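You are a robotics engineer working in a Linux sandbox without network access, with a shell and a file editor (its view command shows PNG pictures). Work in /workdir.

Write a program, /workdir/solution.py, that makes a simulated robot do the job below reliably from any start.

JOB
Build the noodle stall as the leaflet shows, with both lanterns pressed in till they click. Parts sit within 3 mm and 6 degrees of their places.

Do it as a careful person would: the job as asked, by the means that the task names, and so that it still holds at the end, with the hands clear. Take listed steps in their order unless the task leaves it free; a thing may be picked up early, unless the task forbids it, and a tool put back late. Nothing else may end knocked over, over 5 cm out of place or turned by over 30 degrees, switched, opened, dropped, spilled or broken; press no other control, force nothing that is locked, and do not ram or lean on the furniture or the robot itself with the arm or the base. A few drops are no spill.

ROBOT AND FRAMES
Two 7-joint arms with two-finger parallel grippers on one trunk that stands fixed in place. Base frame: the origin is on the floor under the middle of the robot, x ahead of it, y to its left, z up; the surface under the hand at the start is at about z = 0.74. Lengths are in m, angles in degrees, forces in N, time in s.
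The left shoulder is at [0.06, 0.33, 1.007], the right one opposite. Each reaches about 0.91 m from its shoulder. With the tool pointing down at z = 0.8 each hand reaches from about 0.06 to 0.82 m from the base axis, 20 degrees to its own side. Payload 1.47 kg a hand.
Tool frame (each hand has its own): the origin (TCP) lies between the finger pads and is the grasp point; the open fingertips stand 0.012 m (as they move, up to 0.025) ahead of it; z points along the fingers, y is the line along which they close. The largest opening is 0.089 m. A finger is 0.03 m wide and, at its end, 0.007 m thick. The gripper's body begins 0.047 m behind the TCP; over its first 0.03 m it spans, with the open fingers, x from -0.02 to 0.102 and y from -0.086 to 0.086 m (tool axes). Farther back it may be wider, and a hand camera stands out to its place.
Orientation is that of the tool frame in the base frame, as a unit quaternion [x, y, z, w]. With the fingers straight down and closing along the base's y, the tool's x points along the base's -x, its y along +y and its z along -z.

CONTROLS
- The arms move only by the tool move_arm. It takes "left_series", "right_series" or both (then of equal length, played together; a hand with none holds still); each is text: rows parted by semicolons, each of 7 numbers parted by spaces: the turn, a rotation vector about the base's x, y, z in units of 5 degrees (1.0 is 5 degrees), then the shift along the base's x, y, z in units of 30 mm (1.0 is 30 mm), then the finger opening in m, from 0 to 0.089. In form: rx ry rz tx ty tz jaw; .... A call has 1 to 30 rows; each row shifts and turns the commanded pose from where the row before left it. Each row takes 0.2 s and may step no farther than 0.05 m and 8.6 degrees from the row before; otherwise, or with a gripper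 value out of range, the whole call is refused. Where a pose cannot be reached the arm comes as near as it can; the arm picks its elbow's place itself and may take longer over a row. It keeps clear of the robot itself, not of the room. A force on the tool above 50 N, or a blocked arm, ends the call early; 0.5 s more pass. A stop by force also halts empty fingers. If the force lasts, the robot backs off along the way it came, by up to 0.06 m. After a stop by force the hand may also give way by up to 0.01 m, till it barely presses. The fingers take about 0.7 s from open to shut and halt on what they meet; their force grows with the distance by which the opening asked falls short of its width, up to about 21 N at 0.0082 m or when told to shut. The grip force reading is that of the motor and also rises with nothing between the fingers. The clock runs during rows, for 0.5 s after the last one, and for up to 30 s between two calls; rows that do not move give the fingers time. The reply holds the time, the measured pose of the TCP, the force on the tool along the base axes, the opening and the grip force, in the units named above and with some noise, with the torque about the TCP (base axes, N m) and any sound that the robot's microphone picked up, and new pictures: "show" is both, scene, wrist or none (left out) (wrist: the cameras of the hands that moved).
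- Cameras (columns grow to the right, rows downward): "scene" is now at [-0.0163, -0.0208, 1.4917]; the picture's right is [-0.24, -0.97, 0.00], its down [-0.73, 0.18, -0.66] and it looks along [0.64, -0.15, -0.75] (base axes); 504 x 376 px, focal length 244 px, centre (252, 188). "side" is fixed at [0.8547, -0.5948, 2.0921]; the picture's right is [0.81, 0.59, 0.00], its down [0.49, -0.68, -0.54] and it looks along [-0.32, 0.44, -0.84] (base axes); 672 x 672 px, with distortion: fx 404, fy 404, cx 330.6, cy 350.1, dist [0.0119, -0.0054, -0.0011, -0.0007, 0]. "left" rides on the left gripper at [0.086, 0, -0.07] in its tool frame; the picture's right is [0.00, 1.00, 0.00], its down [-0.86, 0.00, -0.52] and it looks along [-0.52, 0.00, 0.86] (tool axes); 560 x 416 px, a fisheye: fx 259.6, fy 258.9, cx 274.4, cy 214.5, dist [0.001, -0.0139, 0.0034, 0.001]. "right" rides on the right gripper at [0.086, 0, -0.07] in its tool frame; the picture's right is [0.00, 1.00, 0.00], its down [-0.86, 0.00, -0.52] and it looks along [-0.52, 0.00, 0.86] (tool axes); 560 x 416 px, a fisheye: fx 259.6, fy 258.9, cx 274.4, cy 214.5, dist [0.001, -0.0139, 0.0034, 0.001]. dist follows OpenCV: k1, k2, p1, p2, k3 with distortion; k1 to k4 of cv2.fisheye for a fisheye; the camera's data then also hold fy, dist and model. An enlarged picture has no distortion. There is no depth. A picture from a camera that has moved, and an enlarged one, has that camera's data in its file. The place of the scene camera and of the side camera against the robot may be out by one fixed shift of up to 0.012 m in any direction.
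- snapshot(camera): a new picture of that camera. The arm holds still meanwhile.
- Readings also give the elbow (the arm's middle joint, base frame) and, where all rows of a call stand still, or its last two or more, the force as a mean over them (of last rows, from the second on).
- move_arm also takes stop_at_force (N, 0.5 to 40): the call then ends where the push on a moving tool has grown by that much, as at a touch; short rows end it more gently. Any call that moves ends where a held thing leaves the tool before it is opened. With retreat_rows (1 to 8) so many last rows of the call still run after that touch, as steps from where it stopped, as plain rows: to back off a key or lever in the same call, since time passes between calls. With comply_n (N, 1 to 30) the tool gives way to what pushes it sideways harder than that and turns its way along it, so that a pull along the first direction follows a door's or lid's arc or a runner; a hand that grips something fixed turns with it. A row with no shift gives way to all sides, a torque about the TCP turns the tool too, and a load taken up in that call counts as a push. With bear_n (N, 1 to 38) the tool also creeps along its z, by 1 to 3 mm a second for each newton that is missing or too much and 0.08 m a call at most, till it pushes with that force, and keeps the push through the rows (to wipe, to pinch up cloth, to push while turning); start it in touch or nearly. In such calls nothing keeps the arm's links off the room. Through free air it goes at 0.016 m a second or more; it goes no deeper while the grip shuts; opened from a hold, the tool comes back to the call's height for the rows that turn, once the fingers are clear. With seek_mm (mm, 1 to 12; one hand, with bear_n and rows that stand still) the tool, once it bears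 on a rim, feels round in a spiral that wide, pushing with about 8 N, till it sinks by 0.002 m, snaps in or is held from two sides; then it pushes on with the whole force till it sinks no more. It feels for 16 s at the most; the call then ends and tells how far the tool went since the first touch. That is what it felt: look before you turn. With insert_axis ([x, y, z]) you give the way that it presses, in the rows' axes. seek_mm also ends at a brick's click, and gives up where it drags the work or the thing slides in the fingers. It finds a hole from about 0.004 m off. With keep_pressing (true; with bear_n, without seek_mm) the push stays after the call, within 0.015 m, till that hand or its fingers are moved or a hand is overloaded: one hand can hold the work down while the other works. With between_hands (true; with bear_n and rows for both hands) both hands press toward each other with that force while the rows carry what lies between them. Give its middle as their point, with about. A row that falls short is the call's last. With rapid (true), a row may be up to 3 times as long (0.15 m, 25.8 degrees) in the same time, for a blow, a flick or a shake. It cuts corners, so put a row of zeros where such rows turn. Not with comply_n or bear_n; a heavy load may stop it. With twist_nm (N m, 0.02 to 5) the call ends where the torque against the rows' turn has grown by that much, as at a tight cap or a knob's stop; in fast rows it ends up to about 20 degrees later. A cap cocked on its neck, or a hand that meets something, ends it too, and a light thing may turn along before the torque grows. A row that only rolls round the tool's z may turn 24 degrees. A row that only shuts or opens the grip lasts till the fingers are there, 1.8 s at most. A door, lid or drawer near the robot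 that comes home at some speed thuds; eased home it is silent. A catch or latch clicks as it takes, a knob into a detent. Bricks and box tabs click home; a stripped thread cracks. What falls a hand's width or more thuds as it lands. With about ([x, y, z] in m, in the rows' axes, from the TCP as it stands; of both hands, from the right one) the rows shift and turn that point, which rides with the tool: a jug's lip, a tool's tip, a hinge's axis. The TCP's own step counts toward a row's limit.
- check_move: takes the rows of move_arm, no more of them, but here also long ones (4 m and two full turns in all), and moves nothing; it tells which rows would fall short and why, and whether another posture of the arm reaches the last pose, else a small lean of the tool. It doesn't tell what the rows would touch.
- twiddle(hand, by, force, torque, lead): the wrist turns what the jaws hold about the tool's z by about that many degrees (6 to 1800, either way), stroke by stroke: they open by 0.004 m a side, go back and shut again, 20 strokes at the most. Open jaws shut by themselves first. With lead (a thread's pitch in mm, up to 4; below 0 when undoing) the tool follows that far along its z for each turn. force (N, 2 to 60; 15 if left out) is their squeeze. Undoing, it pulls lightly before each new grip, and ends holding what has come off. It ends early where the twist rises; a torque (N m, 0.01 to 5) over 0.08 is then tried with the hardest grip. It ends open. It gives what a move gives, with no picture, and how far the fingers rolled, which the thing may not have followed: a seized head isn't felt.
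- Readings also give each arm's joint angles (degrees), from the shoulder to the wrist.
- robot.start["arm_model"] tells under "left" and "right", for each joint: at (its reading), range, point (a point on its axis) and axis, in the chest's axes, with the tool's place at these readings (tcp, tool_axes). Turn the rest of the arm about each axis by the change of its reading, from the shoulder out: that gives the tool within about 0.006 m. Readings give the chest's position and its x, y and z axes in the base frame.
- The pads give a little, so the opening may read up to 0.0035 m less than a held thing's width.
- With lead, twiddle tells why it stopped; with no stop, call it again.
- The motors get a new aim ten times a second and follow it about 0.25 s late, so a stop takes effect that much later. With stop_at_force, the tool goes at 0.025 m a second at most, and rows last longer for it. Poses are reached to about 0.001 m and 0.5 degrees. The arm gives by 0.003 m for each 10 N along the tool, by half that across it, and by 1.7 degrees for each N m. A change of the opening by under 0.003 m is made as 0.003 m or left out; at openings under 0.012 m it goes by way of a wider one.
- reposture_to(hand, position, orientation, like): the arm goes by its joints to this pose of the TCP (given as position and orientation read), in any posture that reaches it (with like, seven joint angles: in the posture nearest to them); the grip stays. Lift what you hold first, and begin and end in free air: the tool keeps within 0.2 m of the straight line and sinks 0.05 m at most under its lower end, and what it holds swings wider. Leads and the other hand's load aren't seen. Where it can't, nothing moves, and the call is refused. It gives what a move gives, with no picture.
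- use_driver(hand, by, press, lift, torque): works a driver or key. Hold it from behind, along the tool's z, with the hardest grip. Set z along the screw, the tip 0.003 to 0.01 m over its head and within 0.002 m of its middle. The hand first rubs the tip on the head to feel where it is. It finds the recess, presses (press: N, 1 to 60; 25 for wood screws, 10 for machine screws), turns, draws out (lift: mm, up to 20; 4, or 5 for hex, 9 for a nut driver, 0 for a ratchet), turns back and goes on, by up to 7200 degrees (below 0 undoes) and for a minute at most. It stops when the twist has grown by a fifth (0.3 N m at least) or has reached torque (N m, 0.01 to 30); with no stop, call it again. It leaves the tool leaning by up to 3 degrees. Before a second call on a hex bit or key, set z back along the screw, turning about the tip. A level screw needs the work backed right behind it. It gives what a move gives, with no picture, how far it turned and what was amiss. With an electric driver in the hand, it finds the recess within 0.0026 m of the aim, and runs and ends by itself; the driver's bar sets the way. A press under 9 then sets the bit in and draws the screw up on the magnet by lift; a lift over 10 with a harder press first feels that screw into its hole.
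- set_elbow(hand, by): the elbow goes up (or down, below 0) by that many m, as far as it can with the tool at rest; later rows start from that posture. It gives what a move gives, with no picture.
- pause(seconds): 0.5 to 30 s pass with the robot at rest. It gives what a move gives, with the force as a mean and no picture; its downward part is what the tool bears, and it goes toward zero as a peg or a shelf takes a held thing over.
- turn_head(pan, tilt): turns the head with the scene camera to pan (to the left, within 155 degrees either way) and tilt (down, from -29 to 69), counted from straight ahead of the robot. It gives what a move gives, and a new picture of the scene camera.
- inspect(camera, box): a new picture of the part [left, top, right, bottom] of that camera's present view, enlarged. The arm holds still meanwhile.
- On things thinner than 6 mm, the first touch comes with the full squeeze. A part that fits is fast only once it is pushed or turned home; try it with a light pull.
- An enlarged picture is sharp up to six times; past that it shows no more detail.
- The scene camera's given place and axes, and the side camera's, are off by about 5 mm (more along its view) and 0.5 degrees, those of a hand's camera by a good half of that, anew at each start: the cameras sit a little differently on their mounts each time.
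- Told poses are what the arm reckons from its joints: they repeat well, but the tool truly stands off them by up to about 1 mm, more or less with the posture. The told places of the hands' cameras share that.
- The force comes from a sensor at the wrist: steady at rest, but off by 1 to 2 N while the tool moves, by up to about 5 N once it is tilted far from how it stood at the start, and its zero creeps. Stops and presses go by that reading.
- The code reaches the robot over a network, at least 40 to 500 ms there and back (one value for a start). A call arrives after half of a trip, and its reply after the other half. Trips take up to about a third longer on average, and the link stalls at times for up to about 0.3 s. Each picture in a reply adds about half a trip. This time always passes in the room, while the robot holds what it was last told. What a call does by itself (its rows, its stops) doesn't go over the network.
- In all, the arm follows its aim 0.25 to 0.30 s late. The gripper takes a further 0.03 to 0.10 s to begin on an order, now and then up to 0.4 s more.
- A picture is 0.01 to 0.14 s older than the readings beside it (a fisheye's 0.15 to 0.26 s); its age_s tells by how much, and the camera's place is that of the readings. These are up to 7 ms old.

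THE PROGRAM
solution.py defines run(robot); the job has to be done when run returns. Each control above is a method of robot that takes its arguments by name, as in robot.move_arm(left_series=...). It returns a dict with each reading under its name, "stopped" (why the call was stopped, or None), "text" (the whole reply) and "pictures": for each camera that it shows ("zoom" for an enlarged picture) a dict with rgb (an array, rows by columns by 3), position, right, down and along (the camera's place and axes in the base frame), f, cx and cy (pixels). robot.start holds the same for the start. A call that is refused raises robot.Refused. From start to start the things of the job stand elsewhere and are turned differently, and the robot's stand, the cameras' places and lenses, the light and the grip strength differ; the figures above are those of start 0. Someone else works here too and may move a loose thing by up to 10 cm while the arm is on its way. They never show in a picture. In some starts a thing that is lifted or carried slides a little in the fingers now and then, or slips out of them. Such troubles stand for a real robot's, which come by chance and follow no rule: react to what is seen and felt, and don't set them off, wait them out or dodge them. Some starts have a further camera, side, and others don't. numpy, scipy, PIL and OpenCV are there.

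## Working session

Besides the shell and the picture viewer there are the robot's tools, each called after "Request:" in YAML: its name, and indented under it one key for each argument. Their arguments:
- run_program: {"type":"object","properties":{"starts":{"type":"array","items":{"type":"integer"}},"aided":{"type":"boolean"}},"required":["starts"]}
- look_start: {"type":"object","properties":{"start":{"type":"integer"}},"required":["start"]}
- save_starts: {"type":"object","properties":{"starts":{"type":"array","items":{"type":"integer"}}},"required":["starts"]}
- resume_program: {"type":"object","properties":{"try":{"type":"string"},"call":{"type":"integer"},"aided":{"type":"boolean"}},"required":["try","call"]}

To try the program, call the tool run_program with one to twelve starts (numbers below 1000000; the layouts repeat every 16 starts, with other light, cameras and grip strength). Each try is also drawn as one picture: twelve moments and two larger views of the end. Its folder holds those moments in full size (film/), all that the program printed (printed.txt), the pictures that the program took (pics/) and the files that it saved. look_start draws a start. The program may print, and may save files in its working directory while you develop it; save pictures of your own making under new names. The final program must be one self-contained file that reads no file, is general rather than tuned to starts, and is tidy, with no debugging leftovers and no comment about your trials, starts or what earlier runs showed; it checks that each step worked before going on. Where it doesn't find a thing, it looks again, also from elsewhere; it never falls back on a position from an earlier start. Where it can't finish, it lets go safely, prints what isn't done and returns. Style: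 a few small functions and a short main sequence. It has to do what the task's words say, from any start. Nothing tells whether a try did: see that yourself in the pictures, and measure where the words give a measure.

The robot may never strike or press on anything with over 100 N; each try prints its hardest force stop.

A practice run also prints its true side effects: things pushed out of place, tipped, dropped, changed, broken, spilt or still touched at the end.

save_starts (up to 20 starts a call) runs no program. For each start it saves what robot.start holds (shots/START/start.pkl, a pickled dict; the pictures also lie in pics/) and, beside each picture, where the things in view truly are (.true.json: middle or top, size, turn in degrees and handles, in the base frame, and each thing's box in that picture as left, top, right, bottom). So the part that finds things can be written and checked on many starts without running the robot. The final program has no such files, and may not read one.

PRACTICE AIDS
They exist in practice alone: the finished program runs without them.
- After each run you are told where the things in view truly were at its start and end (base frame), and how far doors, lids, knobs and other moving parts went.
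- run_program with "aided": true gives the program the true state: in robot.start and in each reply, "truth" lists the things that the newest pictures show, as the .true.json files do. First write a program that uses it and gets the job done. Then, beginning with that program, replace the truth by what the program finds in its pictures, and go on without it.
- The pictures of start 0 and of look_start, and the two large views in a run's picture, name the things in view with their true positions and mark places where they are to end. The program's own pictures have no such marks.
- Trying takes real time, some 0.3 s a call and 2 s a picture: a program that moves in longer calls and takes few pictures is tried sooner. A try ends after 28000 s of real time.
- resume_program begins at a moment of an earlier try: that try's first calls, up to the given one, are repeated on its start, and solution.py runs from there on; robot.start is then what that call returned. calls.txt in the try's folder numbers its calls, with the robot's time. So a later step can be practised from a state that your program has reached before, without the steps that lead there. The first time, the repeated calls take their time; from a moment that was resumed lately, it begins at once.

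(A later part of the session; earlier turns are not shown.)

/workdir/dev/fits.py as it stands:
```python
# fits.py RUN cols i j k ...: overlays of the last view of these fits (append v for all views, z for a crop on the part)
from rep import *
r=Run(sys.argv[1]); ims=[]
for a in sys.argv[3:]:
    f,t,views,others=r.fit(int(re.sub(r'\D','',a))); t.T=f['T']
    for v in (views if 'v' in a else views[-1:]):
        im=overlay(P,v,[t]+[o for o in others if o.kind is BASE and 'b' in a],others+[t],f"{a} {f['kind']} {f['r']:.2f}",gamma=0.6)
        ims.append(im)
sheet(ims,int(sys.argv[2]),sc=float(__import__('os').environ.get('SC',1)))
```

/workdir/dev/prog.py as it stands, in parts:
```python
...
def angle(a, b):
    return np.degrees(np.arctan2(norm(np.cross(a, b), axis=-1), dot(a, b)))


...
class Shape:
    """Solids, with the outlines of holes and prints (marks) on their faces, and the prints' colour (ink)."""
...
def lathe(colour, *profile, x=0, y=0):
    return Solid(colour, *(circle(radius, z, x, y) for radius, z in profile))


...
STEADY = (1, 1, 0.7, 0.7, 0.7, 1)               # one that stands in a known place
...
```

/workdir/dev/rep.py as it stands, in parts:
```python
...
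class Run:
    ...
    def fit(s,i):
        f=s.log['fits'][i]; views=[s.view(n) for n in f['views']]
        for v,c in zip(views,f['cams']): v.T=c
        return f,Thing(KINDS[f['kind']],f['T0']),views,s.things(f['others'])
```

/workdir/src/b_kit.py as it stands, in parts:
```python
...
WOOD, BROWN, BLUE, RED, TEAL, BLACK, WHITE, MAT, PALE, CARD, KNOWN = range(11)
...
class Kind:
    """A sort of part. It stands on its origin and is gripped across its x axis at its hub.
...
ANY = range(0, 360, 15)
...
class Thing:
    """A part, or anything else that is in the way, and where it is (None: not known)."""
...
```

```bash
cd /workdir/runs; grep "find#[45] " 032_start50/debug.txt; sed -n '/STEP lantern/,$p' 032_start50/debug.txt | grep -v "fit#.* base" | cut -c1-170 | head -50
```

```text
[193|79]   find#4 lantern 20 [  50.1 -329.4  -12.1] tilt 84.3 yaw -139.6
[193|79]   find#5 lantern 20 [ -89.3 -342.5  -13.3] tilt 83.0 yaw 1.8
[1077|579] STEP lantern [-87.  86. -12.] tilt 0.0 yaw -0.0
[1100|585]   fit#322 lantern [228] 0.71 moved [-1.   0.8  2. ] [-1.2 -0.8  1.2]
[1100|585]   fit#324 lantern [228] 0.72 moved [-0.7  0.5  2.3] [ 0.6 -2.7  1.5]
[1108|589]     shut right 22.1 [ -46.1 -385.4   19.5] tilt 21.6 yaw -44.6 roll 18 f [-1.  -1.   0.7]
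[1118|592]       off by [ 0.46 -0.44  2.52] [74.3, 38.9, -18.4, 93.3, -55.9, 64.1, 122.7]
[1118|592]       joints right [ 74.  39. -18.  93. -56.  64. 123.]
[1118|594]     corrected right [-0.65 -1.23 -2.  ] [-0.02  0.1  -0.15]
[1118|595]     corrected left [-0.01 -1.4   1.62] [-0.01 -0.02  0.07]
[1118|596]   fit#329 lantern [229, 230, 231] 0.53 moved [-0.4  0.1 -0.2] [1.  0.5 0.7]
[1118|596]   fit#330 lantern [229, 230, 231] 0.52 moved [ 0.   0.1 -0.3] [0.6 0.4 0.6]
[1118|596]   fit#331 lantern [230, 231] 0.52 moved [-0.5  0.   0. ] [1.  0.4 0.1]
[1118|596]   fit#332 lantern [229, 230, 231] 0.52 moved [ 0.1  0.1 -0.6] [0.6 0.5 0.9]
[1118|596]   fit#333 lantern [230, 231] 0.54 moved [-0.4  0.1  0.1] [1.  0.3 0.3]
[1118|596]   fit#334 lantern [229, 230, 231] 0.52 moved [ 0.1  0.1 -0.6] [0.6 0.6 0.6]
[1118|596]   sight foot [-1.26  0.53 60.75] rot [1.65 1.03 0.03] | seat 
[1126|598]     lower 34.4 F6: went 35.0 hit False f [-0.9 -1.1  0.2] [-87.7  87.1  15.1] tilt 0.3 yaw -22.5
[1126|602]   fit#338 lantern [233, 234, 235] 0.50 moved [ 0.3 -0.6  0.2] [-0.2 -0.   0.5]
[1126|602]   fit#339 lantern [233, 234, 235] 0.57 moved [ 0.1 -0.1  0.1] [-0.6 -0.6  0.7]
[1126|602]   fit#340 lantern [234, 235] 0.49 moved [ 0.9 -1.2 -3. ] [-0.1  0.4  0.3]
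[1126|602]   fit#341 lantern [233, 234, 235] 0.56 moved [-0. -0.  0.] [-0.   0.   0.4]
[1126|602]   fit#342 lantern [234, 235] 0.44 moved [ 0.  -0.3  1. ] [-0.  -0.2  0.2]
[1126|602]   fit#343 lantern [233, 234, 235] 0.51 moved [ 0.1 -0.3 -0.5] [-0.2  0.1  0.5]
[1126|602]   sight foot [ 0.6  -0.27 27.1 ] rot [-0.59 -0.41 -0.04] | seat 
[1138|607]     lower 21.0 F6: went 6.2 hit True f [-0.1 -1.2  0.8] [-86.3  87.   -1.2] tilt 0.3 yaw -22.2
[1143|610]       relax from f [-0.7 -1.3  6.6] went [-1.2 -1.   0.1] [-0.08  0.29  0.03]
[1143|610]     press (7,) went [-1.2 -0.4  0. ] f [-1.  -1.4  1.2] [-87.6  86.2  -1.2] tilt 0.1 yaw -22.2
[1148|611]     ! it sank and bears again, or is held from two sides; the commanded pose is now the measured one | the right tool went since the first touch: [0.0003, -0.0
[1148|611]     seek (3, 6) went [  0.57  -1.29 -11.  ] f [-0.8 -0.7  0.8] [-85.4  85.2 -11.8] tilt 1.3 yaw -21.8
[1150|612]     !  | heard: snap
[1156|616]       relax from f [-2.2 -1.1 23.6] went [-0.1 -0.3  0.3] [0.03 0.75 0.31]
[1156|616]     press (25,) went [-0.11  0.4  -2.7 ] f [1.8 0.  1. ] [-83.6  84.3 -13.6] tilt 3.2 yaw -22.3
[1162|624]   fit#347 lantern [237, 238, 239] 0.59 moved [0.4 0.1 0.6] [-0.5  1.3 -0.4]
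[1162|624]   DONE lantern foot [ 2.33 -2.15 -1.05] rot [-1.42 -1.71  0.06]
[1162|624] STEP lantern [-87. -86. -12.] tilt 0.0 yaw -0.0
[1162|624]   plan lantern [  50.1 -329.4  -12.1] tilt 84.3 yaw -139.6 cost 20.2 final False 7s
[1179|626]       off by [-1.94  0.2  -1.63] [15.3, 40.2, -13.4, 84.3, -4.4, 66.1, 18.4]
[1179|627]   fit#348 lantern [241] 0.81 moved [-1.4 -0.9  0.2] [ 0.4  1.8 -0.8]
[1191|633]     shut right 8.4 [  23.1 -318.6   11.7] tilt 16.8 yaw -14.2 roll 19 f [-1.1 -0.4  1.9]
[1200|636]       off by [1.35 1.81 1.17] [45.5, 31.7, -0.3, 101.5, 11.4, 48.5, 74.7]
[1200|636]       joints right [ 46.  32.  -0. 102.  11.  48.  75.]
[1204|638]     lower 17.4 F6: went 17.3 hit False f [-0.6 -0.7  0.4] [-160.2   84.2   -8.8] tilt 81.0 yaw 103.7
[1207|639]     lower 12.0 F4: went 6.6 hit True f [-0.4 -0.4  0.7] [-160.2   84.1  -15.4] tilt 81.0 yaw 103.7
[1218|645]     !  | heard: thud, thud
[1218|646]   find#11 lantern 242 False
[1225|649]   find#12 lantern 243 False
[1231|652]   find#13 lantern 244 False
[1237|654]       off by [ 1.3  -1.32 -0.28] [46.7, 31.5, 5.8, 86.1, 17.3, 44.0, 70.5]
[1237|655]   find#14 lantern 245 False
[1243|658]   find#15 lantern 246 False
[1249|661]   find#16 lantern 247 False
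```

```bash
cd /workdir/dev; SC=0.7 python3 fits.py 032_start49 3 284 288 290 294 297 && cp ../v.png ../v1.png && echo ok
```

```text
ok
```

View /workdir/v.png

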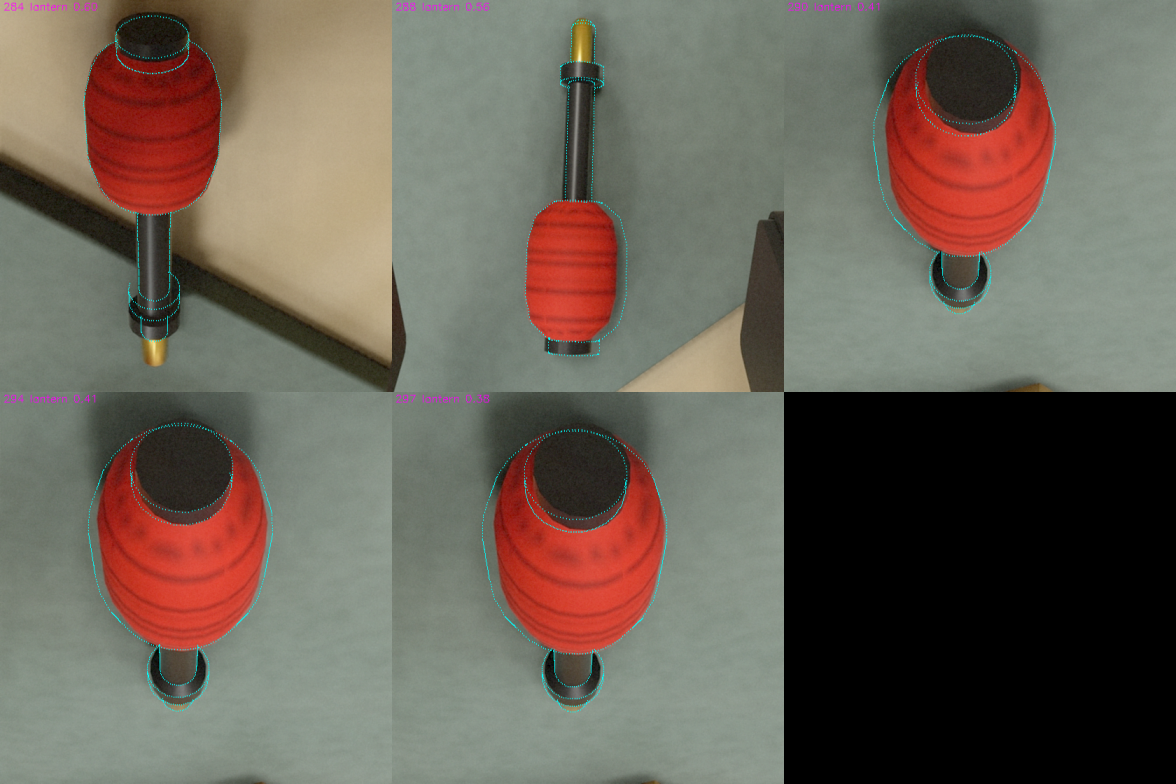

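```bash
cd /workdir/dev; cat > t49.py <<'E'
from rep import *
import os
def model(R,k=None):
    k=R/11.95
    return Kind("lantern", Shape(lathe(WOOD, (2, 0), (3, 1.2), (3, 12)), lathe(BLACK, (5.5, 12), (5.5, 16)),
                                lathe(BLACK, (3.25, 16), (3.25, 46)), lathe(BLACK, (6, 78), (6, 81)),
                                lathe(RED, (6, 46), (9.9*k, 49.1), (10.5*k, 50.2), (R, 56), (R, 68), (10.5*k, 73.8), (9.9*k, 74.9), (6, 78))),RED,62,24,turns=ANY,downs=(X,))
RS=[10.2,10.5,10.8,11.1,11.4,11.7,12.0,12.3]; M=[model(R) for R in RS]
for name in sys.argv[1:]:
    r=Run(name); F=r.log['fits']; n=0
    for i,f in enumerate(F):
        if f['kind']=='lantern' and len(f['views'])==1 and not (i+1<len(F) and F[i+1]['views']==f['views']) and f['r']>0.35 and n<4:
            f,t,views,others=r.fit(i); s=[]; n+=1
            for K in M:
                u=Thing(K,f['T']); fit(u,views,others,STEADY); s.append(fit(u,views,others,STEADY))
            print(name,i,(np.array(s)*100).round().astype(int),RS[np.argmax(s)],f"along {angle(views[0].T[:3,3]-t.hub,t.T[:3,2]):.0f}",flush=True)
E
(python3 t49.py 023_start19 024_start20 024_start22 026_start24 026_start25 026_start26 026_start27 > o1.txt 2>&1 &); python3 t49.py 031_start44 031_start45 031_start46 031_start47 032_start48 032_start49 032_start50 032_start51 > o2.txt 2>&1; sleep 3; cat o1.txt o2.txt
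```

```text
023_start19 231 [58 43 59 55 60 66 90 60] 12.0 along 120
023_start19 232 [64 61 61 53 51 58 69 71] 12.3 along 119
023_start19 233 [62 61 57 57 70 68 56 55] 11.4 along 86
023_start19 234 [74 74 73 72 86 73 65 68] 11.4 along 94
024_start20 813 [75 78 79 79 77 82 88 77] 12.0 along 93
024_start20 836 [67 63 64 66 59 83 79 71] 11.7 along 43
024_start20 837 [58 59 59 58 56 60 73 68] 12.0 along 98
024_start22 559 [68 67 68 68 70 79 83 68] 12.0 along 113
024_start22 560 [56 52 59 66 53 49 45 41] 11.1 along 80
024_start22 561 [53 51 62 70 62 52 51 48] 11.1 along 80
024_start22 562 [51 49 54 66 61 51 45 46] 11.1 along 79
026_start24 293 [78 78 78 76 74 80 83 71] 12.0 along 96
026_start24 306 [76 76 77 75 72 76 81 66] 12.0 along 98
026_start25 336 [55 56 59 61 53 72 76 68] 12.0 along 35
026_start25 340 [56 57 58 61 53 71 73 68] 12.0 along 35
026_start25 344 [56 54 58 60 52 73 71 66] 11.7 along 34
026_start25 361 [63 63 65 65 65 74 76 64] 12.0 along 116
026_start26 298 [71 72 76 75 73 79 85 67] 12.0 along 91
026_start26 311 [67 66 68 69 68 69 82 68] 12.0 along 115
026_start26 315 [73 73 71 71 75 85 70 65] 11.7 along 78
026_start27 301 [68 70 71 70 71 80 83 66] 12.0 along 96
026_start27 318 [68 70 69 68 68 70 81 66] 12.0 along 91
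031_start44 292 [74 73 76 76 73 78 85 75] 12.0 along 92
031_start44 310 [67 65 66 67 70 69 83 72] 12.0 along 123
031_start44 314 [74 75 75 76 74 80 77 74] 11.7 along 85
031_start45 269 [66 65 68 57 69 87 79 50] 11.7 along 30
031_start45 291 [73 73 74 73 71 76 83 67] 12.0 along 65
031_start45 295 [73 72 74 75 73 77 84 68] 12.0 along 98
031_start45 308 [70 72 71 69 69 73 78 66] 12.0 along 62
031_start46 292 [72 70 65 69 69 75 88 82] 12.0 along 131
031_start46 296 [78 77 79 77 77 81 88 72] 12.0 along 85
031_start46 313 [74 76 75 76 73 76 86 73] 12.0 along 90
031_start47 309 [72 72 73 75 73 79 83 68] 12.0 along 93
031_start47 335 [69 69 72 71 71 76 82 72] 12.0 along 104
031_start47 339 [68 66 67 68 78 69 60 59] 11.4 along 98
032_start48 315 [73 73 75 75 74 78 87 70] 12.0 along 98
032_start48 335 [66 64 66 66 62 85 81 78] 11.7 along 43
032_start48 337 [73 73 74 79 77 83 86 70] 12.0 along 92
032_start49 284 [57 57 57 55 53 60 58 56] 11.7 along 50
032_start49 288 [57 58 64 56 53 53 57 58] 10.8 along 90
032_start49 292 [48 53 49 48 45 39 37 39] 10.5 along 28
032_start49 296 [46 52 50 49 47 41 39 42] 10.5 along 28
032_start50 325 [56 57 59 63 60 72 71 65] 11.7 along 33
032_start50 349 [65 65 65 61 63 70 83 78] 12.0 along 128
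032_start51 315 [57 58 61 61 58 84 78 66] 11.7 along 25
032_start51 332 [71 69 70 71 69 79 87 75] 12.0 along 118
032_start51 334 [70 69 68 67 68 75 87 72] 12.0 along 121
032_start51 338 [58 60 54 61 74 59 52 53] 11.4 along 91
```

```bash
cd /workdir/runs; grep -B12 -A6 TROUBLE 032_start51/debug.txt | grep -v "fit#.* base" | cut -c1-170; echo; sed -n '/STEP counter plank/,/STEP pot/p' 032_start48/debug.txt | grep -v "fit#" | cut -c1-170; head -5 032_start48/calls.txt | cut -c1-200
```

```text
[886|594]     shut right 21.8 [  29.3 -407.5   14.6] tilt 1.3 yaw 122.6 roll -134 f [-0.4 -0.3  1.1]
[892|597]       joints right [-18.  -3.   3. 151. -16.  31. -85.]
[896|600]     lower 16.4 F6: went 16.2 hit False f [-0.4  0.   0.8] [-111.  -329.1   -6.9] tilt 81.8 yaw -58.1
[898|601]     lower 12.0 F4: went 8.0 hit True f [-0.1 -0.2  1.4] [-110.8 -329.2  -14.9] tilt 81.8 yaw -58.1
[908|608]   find#10 lantern 233 [-112.7 -328.6  -15.7] tilt 81.2 yaw -55.1
[913|611]   fit#335 lantern [234] 0.55 moved [1.6 0.2 1.3] [ 0.4 -0.1 -0.3]
[913|611]   fit#336 lantern [234] 0.54 moved [-0.7  0.1  0.1] [-0.2 -0.1 -1.1]
[913|611]   fit#337 lantern [234] 0.52 moved [0.9 0.4 1.6] [-0.4  0.2 -1.4]
[913|611]   fit#338 lantern [234] 0.52 moved [-0.   0.   0.2] [-0.2 -0.  -0.1]
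[916|613]       off by [-1.6  -0.92  0.3 ] [-14.0, 5.6, -20.1, 137.5, 35.7, 58.6, -142.3]
[923|618]     shut right 21.1 [-118.  -395.    16.8] tilt 31.4 yaw 83.0 roll -148 f [-0.3 -0.3  0.8]
[935|622]     ! the held thing left the tool; the commanded pose is now the measured one | 
[935|622]   TROUBLE the lantern slipped out of the fingers
[942|627]   find#11 lantern 235 [-122.1 -120.3  -16.3] tilt 81.2 yaw -13.6
[942|627]   plan gable beam [ -59.7 -224.8  -18.9] tilt 0.5 yaw 0.1 cost 3.5 final False 12s
[953|630]   fit#339 gable beam [236] 0.97 moved [ 0.3 -1.6  1.1] [ 0.5  0.1 -0.1]
[961|635]     shut right 14.1 [ -59.9 -226.2   28.6] tilt 0.3 yaw 90.0 roll -83 f [-0.2 -0.1  1.1]
[972|639]       joints right [ 30.  30.  28. 107. -18.  48.  37.]
[975|641]     lower 15.1 F6: went 15.7 hit False f [-0.1 -0.1  0.7] [-147.7  181.3  -10.7] tilt 0.3 yaw -59.8

[1238|715] STEP counter plank [-48.   0.  40.] tilt 0.0 yaw -0.0
[1250|718]       off by [-1.08 -2.29 -0.26] [-141.8, 82.2, 130.2, 132.2, -37.3, 101.3, 126.2]
[1252|719]     !  | left hand out of reach, approached as far as the arm can: row 1
[1252|719]       elbow moved tool [0.1 0.4 0.5] [-141.8, 82.2, 130.2, 132.2, -37.3, 101.3, 126.2] [-172.2, 51.2, 135.2, 135.0, -13.4, 84.5, 96.9]
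[1257|720]       untwist left [-172.   51.  135.  135.  -13.   84.   97.] [-12. -40. -33. 135.  -0.  82.  83.]
[1264|722]       off by [-1.02 -1.25 -2.41] [6.7, 10.0, 18.3, 130.8, -16.5, 45.2, 127.4]
[1273|728]     shut right 35.9 [-210.   -12.5   12.1] tilt 9.7 yaw -90.1 roll 132 f [-1.   0.2  1.2]
[1280|731]       joints right [  9.  28.  13.  87. -16.  70. 116.]
[1280|734]     corrected left [ 1.82  2.4  -0.35] [0.   0.   0.08]
[1280|735]   sight foot [ 0.54 -0.49 99.56] rot [-0.16  0.29  0.37] | seat [0. 0. 0.]
[1296|741]     lower 93.0 F6: went 33.4 hit True f [-1.3  0.6  1.7] [-48.2   0.4  96.1] tilt 0.1 yaw -0.1
[1303|743]       relax from f [-1.4  0.9  3.3] went [-0.5  1.   0.1] [0. 0. 0.]
[1305|744]     lower 59.9 F6: went 0.5 hit True f [-1.2  0.7  2. ] [-48.2   1.   95.4] tilt 0.2 yaw -0.1
[1313|746]       relax from f [-1.2  1.   3.4] went [-0.3  0.7  0.4] [ 0.08  0.08 -0.01]
[1315|747]     lower 59.6 F6: went 0.6 hit True f [-1.2  0.6  2.1] [-48.2   1.1  95. ] tilt 0.2 yaw -0.1
[1320|751]       relax from f [-1.4  0.7  6.1] went [-1.8  0.4  0.2] [-0.08  0.57 -0.05]
[1320|751]     press (7,) went [-1.5  0.6 -0.3] f [-1.1  0.8  1.8] [-49.7   1.7  94.6] tilt 0.3 yaw -0.1
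[1324|756]   sight foot [-1.1   0.76 89.29] rot [-13.17  -0.24  -0.23] | seat [0. 0. 0.]
[1339|762]     lower 93.0 F6: went 30.8 hit True f [-1.7  0.2  3.3] [-48.   -0.1  98.7] tilt 0.6 yaw 0.4
[1347|764]       relax from f [-1.5  0.   3.3] went [-0.2 -0.3  0. ] [-0.  0. -0.]
[1349|765]     lower 62.8 F6: went 0.1 hit True f [-1.7 -0.3  2.8] [-47.9   0.8  98.8] tilt 0.6 yaw 0.4
[1356|767]       relax from f [-1.6 -0.3  3.3] went [-0.2 -0.1  0. ] [-0.08  0.08  0.  ]
[1359|768]     lower 63.1 F6: went 0.8 hit True f [-1.6 -0.6  2.4] [-47.4   0.3  98.5] tilt 0.6 yaw 0.3
[1364|772]       relax from f [-1.8 -0.5  6.4] went [-1.4 -1.6  0.1] [ 0.16  0.65 -0.06]
[1364|772]     press (7,) went [-1.3 -1.4 -0.3] f [-1.8 -0.4  0.9] [-48.8  -1.   98.3] tilt 0.8 yaw 0.3
[1368|777]   sight foot [-0.72 -0.63 96.54] rot [14.55 -0.07  0.28] | seat [0. 0. 0.]
[1384|783]     lower 93.0 F6: went 38.6 hit True f [-1.5  0.6  1.2] [-47.8   1.1  90.8] tilt 0.4 yaw -0.2
[1394|785]     lower 53.8 F6: went 9.6 hit True f [-1.5  1.3  1.8] [-48.1   1.3  80.3] tilt 0.3 yaw 0.0
[1403|787]     lower 40.7 F6: went 3.6 hit True f [-1.6  1.2  2.8] [-47.7   1.4  73.3] tilt 0.7 yaw 0.2
[1409|791]       relax from f [-1.4  1.8  5.7] went [-1.2  0.5 -0.3] [0.09 0.09 0.07]
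[1409|791]     press (7,) went [-0.8  0.1 -0.6] f [-1.4  0.7  2. ] [-48.7   1.6  72.8] tilt 0.9 yaw 0.4
[1414|796]   sight foot [-0.52 -0.25 88.73] rot [-23.69  -0.08   0.41] | seat [0. 0. 0.]
[1440|802]     lower 93.0 F6: went 82.0 hit True f [-2.1 -0.1  2.7] [-46.4   0.8  46.8] tilt 0.2 yaw -0.1
[1447|804]       relax from f [-2.1 -0.3  3.3] went [-0.2  0.4  0.3] [-0.08  0.1  -0.15]
[1450|805]     lower 10.4 F6: went 6.9 hit False f [-3.2 -0.7  6.9] [-46.9   0.2  39.6] tilt 0.3 yaw 0.0
[1450|809]   sight foot [ 1.01  0.33 -0.1 ] rot [ 0.14  0.23 -0.05] | seat [0. 0. 0.]
[1458|817]   DONE counter plank foot [ 0.83  0.42 -0.07] rot [ 0.05  0.1  -0.2 ]
[1458|817] STEP pot [-48.   0.  40.] tilt 0.0 yaw -0.0
1 0.2 s inspect
2 0.8 s inspect
3 3.5 s move_arm
4 5.2 s move_arm
5 6.2 s check_move
```

```bash
cd /workdir/runs; sed -n '/STEP gable/,$p' 032_start48/debug.txt | grep -v "fit#.* base" | cut -c1-170 | head -75; grep -B6 -A3 "TROUBLE the left" 032_start48/debug.txt | cut -c1-220
```

```text
[1686|951] STEP gable beam [ -0.  80. 112.] tilt 0.0 yaw 90.0
[1701|955]   fit#352 gable beam [278] 0.93 moved [-0.2 -0.9 -0.2] [ 0.3 -0.  -0.2]
[1702|956]       off by [ 0.34 -0.87 -1.6 ] [-16.2, 20.1, 9.9, 115.0, 8.9, 42.1, -74.1]
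[1709|960]     shut right 14.0 [ -80.7 -209.1   29. ] tilt 10.6 yaw 60.2 roll -75 f [-2.3  0.5  1.3]
[1718|963]       joints right [19. 32.  6. 79. -9. 60. 28.]
[1718|967]   fit#357 gable beam [279, 280, 281, 282] 0.86 moved [-0.2  0.3  0.7] [-0.1  0.   0.1]
[1718|967]   sight foot [-1.31  0.14 27.57] rot [-0.17 -0.26  0.06] | seat [0. 0. 0.]
[1730|972]     lower 21.0 F6: went 16.8 hit True f [-2.1  0.8  2. ] [  0.9  79.9 111.9] tilt 1.1 yaw -89.9
[1730|976]   sight foot [ 0.59 -0.11 -0.49] rot [ 0.4  -1.19  0.1 ] | seat [0. 0. 0.]
[1737|984]   fit#367 gable beam [287, 288, 289, 290] 0.45 moved [-0.7  0.4 -0.8] [-0.7  0.5 -0.9]
[1746|987]   find#23 gable beam 291 [  3.4  81.  108.2] tilt 4.6 yaw -91.1
[1756|989]       off by [-2.13  1.13 -2.38] [-23.4, -37.5, -24.9, 137.5, 5.5, 76.7, 91.0]
[1774|995]   fit#368 gable beam [292] 0.42 moved [0.4 2.2 0.4] [ 0.5 -0.1  1.2]
[1774|995]   fit#369 gable beam [292] 0.41 moved [ 0.1  0.  -0.1] [0.1 0.1 0.1]
[1774|995]   fit#370 gable beam [292] 0.52 moved [ 1.7  3.2 -2. ] [0.9 2.5 2.5]
[1774|995]   fit#371 gable beam [292] 0.47 moved [-0.6  0.  -0.9] [-0.   0.9  0. ]
[1786|998]   find#24 gable beam 293 [  3.6  82.6 105.3] tilt 4.5 yaw -91.0
[1795|1001]   fit#372 gable beam [294] 0.41 moved [-0.3 -1.3 -0.9] [ 1.  -0.5 -0.1]
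[1795|1001]   fit#373 gable beam [294] 0.61 moved [-1.3  0.5 -1.6] [1.3 0.7 0.9]
[1795|1001]   fit#374 gable beam [294] 0.61 moved [-1.7 -0.8 -2.6] [2.2 0.2 0.7]
[1795|1001]   fit#375 gable beam [294] 0.59 moved [ 0.2 -0.1 -0.3] [ 0.1 -0.  -0. ]
[1803|1006]     shut left 14.0 [ -8.3  82.2 148. ] tilt 34.1 yaw 178.7 roll 119 f [0.8 0.6 0.3]
[1808|1009]       joints left [  36.   37.    4.   76.  -29.   46. -126.]
[1808|1011]     corrected left [-1.22 -2.69  0.23] [-0.02  0.01 -0.03]
[1808|1013]   fit#379 gable beam [295, 296, 297, 298] 0.46 moved [-0.5  0.7 -0.4] [2.5 0.2 1.6]
[1808|1013]   fit#380 gable beam [295, 296, 297, 298] 0.60 moved [-0.   0.2  0.4] [ 0.1 -1.   0.2]
[1808|1013]   fit#381 gable beam [297, 298] 0.34 moved [-9.4 -0.  -0.1] [ 0.1 -2.4 -0.4]
[1808|1013]   fit#382 gable beam [295, 296, 297, 298] 0.42 moved [0.6 0.  0.3] [0.2 0.2 1.3]
[1808|1013]   fit#383 gable beam [297, 298] 0.34 moved [-17.1  -0.  -15.3] [ -1. -12.   0.]
[1808|1013]   fit#384 gable beam [295, 296, 297, 298] 0.43 moved [-1.1  0.7  2.4] [ 2.1 -2.8  1.8]
[1808|1013]   sight foot [-2.75 -0.68 27.27] rot [ 2.65 -0.59  1.68] | seat [0. 0. 0.]
[1814|1016]       off by [-1.78  0.24 -0.14] [32.8, 36.7, 5.3, 79.6, -26.9, 40.5, -128.1]
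[1818|1018]     lower 21.0 F6: went 0.2 hit True f [0.6 0.7 1.3] [  0.2  79.3 128.6] tilt 0.0 yaw -89.9
[1825|1020]       relax from f [0.2 0.6 3.6] went [-0.4  1.5  0. ] [ 0.14  0.36 -0.09]
[1827|1021]     lower 20.5 F6: went -0.1 hit True f [0.7 0.8 1.4] [ -0.2  79.6 128.5] tilt 0.1 yaw -89.9
[1835|1023]       relax from f [0.2 0.9 3.2] went [-0.1  1.4  0.1] [0.08 0.11 0.14]
[1837|1024]     lower 20.5 F6: went -0.1 hit True f [1.1 1.2 1.7] [ -0.4  79.7 128.5] tilt 0.2 yaw -89.8
[1844|1029]       relax from f [-0.3  0.8  6.8] went [-1.9   2.    0.41] [ 0.27  1.08 -0.08]
[1844|1029]     press (7,) went [-2.    1.4  -0.39] f [0.7 1.  1.1] [ -2.6  81.1 128.1] tilt 0.3 yaw -90.0
[1845|1034]   fit#388 gable beam [299, 300, 301, 302] 0.49 moved [ 0.3 -0.4  0.7] [-0.2 -0.5 -0.2]
[1845|1034]   fit#389 gable beam [299, 300, 301, 302] 0.51 moved [ 0.1 -0.  -0.3] [ 0.   0.2 -0. ]
[1845|1034]   fit#390 gable beam [301, 302] 0.77 moved [-15.4   0.3  -3.2] [ -3.9 -11.4   0.3]
[1845|1034]   fit#391 gable beam [299, 300, 301, 302] 0.83 moved [-2.2 -1.2 -0.4] [ 1.9 -1.4 -1.2]
[1845|1034]   fit#392 gable beam [301, 302] 0.28 moved [-19.8   0.3  -1.6] [ -1.1 -10.9   3. ]
[1845|1034]   fit#393 gable beam [299, 300, 301, 302] 0.73 moved [ 2.  -0.6 -1.8] [ 1.1 -1.9 -2.9]
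[1845|1034]   sight foot [-13.27  -1.01  16.66] rot [ -2.25 -12.56  -1.06] | seat [0. 0. 0.]
[1849|1035]       off by [ 1.01 -0.45  5.78] [30.9, 53.4, 10.3, 45.5, -18.9, 68.0, -139.1]
[1850|1036]       off by [-0.19 -1.66  5.68] [30.9, 53.6, 10.5, 45.2, -18.7, 68.2, -139.3]
[1851|1037]       off by [0.81 0.05 5.58] [30.7, 53.9, 10.5, 44.6, -18.6, 68.5, -139.6]
[1852|1038]       off by [-0.09 -1.25  3.08] [31.0, 53.7, 10.4, 45.3, -19.0, 68.1, -139.3]
[1856|1039]     lower 21.0 F6: went 10.5 hit True f [0.6 0.7 1.5] [  2.3  77.9 121.3] tilt 1.2 yaw -90.1
[1867|1044]       relax from f [0.3 0.6 3.1] went [ 4.6  -1.48 -1.81] [-0.57 -1.39 -0.08]
[1870|1045]     lower 11.3 F6: went 1.2 hit True f [0.5 0.9 0.2] [ 10.6  74.3 117.3] tilt 3.6 yaw -90.2
[1881|1050]       relax from f [-0.7  0.8  2.4] went [ 3.9  -0.47 -7.4 ] [-0.57 -0.83 -0.09]
[1887|1051]     lower -28.8 F6: went -16.2 hit True f [ 0.8  0.6 -0.3] [12.9 75.5 94.6] tilt 3.5 yaw -90.2
[1887|1053]     corrected left [1.82 0.09 0.33] [ 0.04 -0.04 -0.02]
[1887|1055]   fit#397 gable beam [303, 304, 305, 306] 0.50 moved [-0.3  0.1 -1.5] [ 1.3 -5.4  0.5]
[1887|1055]   fit#398 gable beam [303, 304, 305, 306] 0.63 moved [-2.3  0.3  2.3] [ 0.3 -7.6  0.6]
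[1887|1055]   fit#399 gable beam [305, 306] 0.87 moved [-6.7  0.3  1.6] [ -0.5 -15.8   0.6]
[1887|1055]   fit#400 gable beam [303, 304, 305, 306] 0.76 moved [ 2.5 -0.   0.6] [ 0.8 -0.1  0.2]
[1887|1055]   fit#401 gable beam [305, 306] 0.51 moved [-10.6   0.3   0.5] [ -1.3 -15.8   0.3]
[1887|1055]   fit#402 gable beam [303, 304, 305, 306] 0.52 moved [ 1.3 -0.1  0.4] [ 0.8 -0.5 -0.5]
[1887|1055]   sight foot [ 19.73  -3.93 -12.93] rot [ -0.51 -19.35   0.28] | seat [0. 0. 0.]
[1893|1060]   fit#408 gable beam [309, 310] 0.88 moved [-3.6  0.1 -0.2] [-1.2  0.2 -0.2]
[1893|1060]   fit#409 gable beam [307, 308, 309, 310] 0.61 moved [ 1.2 -0.2  0.7] [ 0.5 -0.2 -0.1]
[1893|1060]   fit#410 gable beam [309, 310] 0.88 moved [-3.6  0.1 -0.2] [-1.2  0.2 -0.2]
[1893|1060]   fit#411 gable beam [307, 308, 309, 310] 0.61 moved [ 1.2 -0.2  0.7] [ 0.5 -0.2 -0.1]
[1893|1060]   sight foot [21.1  -4.95 22.09] rot [ -1.42 -19.67  -0.02] | seat [0. 0. 0.]
[1896|1061]     !  | left hand out of reach, approached as far as the arm can: row 2 (row 2: the arm is stretched; short by 0.002 m and 4.0 degrees)
[1896|1061]     follow failed left want [ 20.6  81.  168. ] tilt 0.3 yaw 179.8 at [ 24.1  78.9 174.8] tilt 14.3 yaw -180.0 [33.1, 66.6, 8.7, 21.6, -15.4, 79.9, -143.6] [ 
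[1896|1061]   TROUBLE the left arm did not get through
[1897|1062]     !  | left hand out of reach, approached as far as the arm can: row 3 (row 3: the arm is stretched; short by 0.006 m and 0.0 degrees)
[1897|1062]     follow failed left want [ 24.1  78.9 204.8] tilt 14.3 yaw -180.0 at [ 21.9  79.6 185. ] tilt 14.4 yaw -180.0 [33.6, 63.9, 5.4, 24.7, -12.2, 79.2, -143.9] 
[1897|1063]       no reach left hand would fall short: row 2, 3 (row 2: the arm is stretched; short by 0.001 m and 5.0 degrees; no clear posture reaches the last pose fro
[1912|1081]       off by [-0.24 -1.38  1.22] [-22.5, -36.3, -25.7, 135.4, 4.5, 82.3, 76.4]
[1893|1060]   fit#409 gable beam [307, 308, 309, 310] 0.61 moved [ 1.2 -0.2  0.7] [ 0.5 -0.2 -0.1]
[1893|1060]   fit#410 gable beam [309, 310] 0.88 moved [-3.6  0.1 -0.2] [-1.2  0.2 -0.2]
[1893|1060]   fit#411 gable beam [307, 308, 309, 310] 0.61 moved [ 1.2 -0.2  0.7] [ 0.5 -0.2 -0.1]
[1893|1060]   sight foot [21.1  -4.95 22.09] rot [ -1.42 -19.67  -0.02] | seat [0. 0. 0.]
[1896|1061]     !  | left hand out of reach, approached as far as the arm can: row 2 (row 2: the arm is stretched; short by 0.002 m and 4.0 degrees)
[1896|1061]     follow failed left want [ 20.6  81.  168. ] tilt 0.3 yaw 179.8 at [ 24.1  78.9 174.8] tilt 14.3 yaw -180.0 [33.1, 66.6, 8.7, 21.6, -15.4, 79.9, -143.6] [ 0.4  0.7 -0.1]
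[1896|1061]   TROUBLE the left arm did not get through
[1897|1062]     !  | left hand out of reach, approached as far as the arm can: row 3 (row 3: the arm is stretched; short by 0.006 m and 0.0 degrees)
[1897|1062]     follow failed left want [ 24.1  78.9 204.8] tilt 14.3 yaw -180.0 at [ 21.9  79.6 185. ] tilt 14.4 yaw -180.0 [33.6, 63.9, 5.4, 24.7, -12.2, 79.2, -143.9] [ 0.8  0.3 -0.4]
[1897|1063]       no reach left hand would fall short: row 2, 3 (row 2: the arm is stretched; short by 0.001 m and 5.0 degrees; no clear posture reaches the last pose from here;
```

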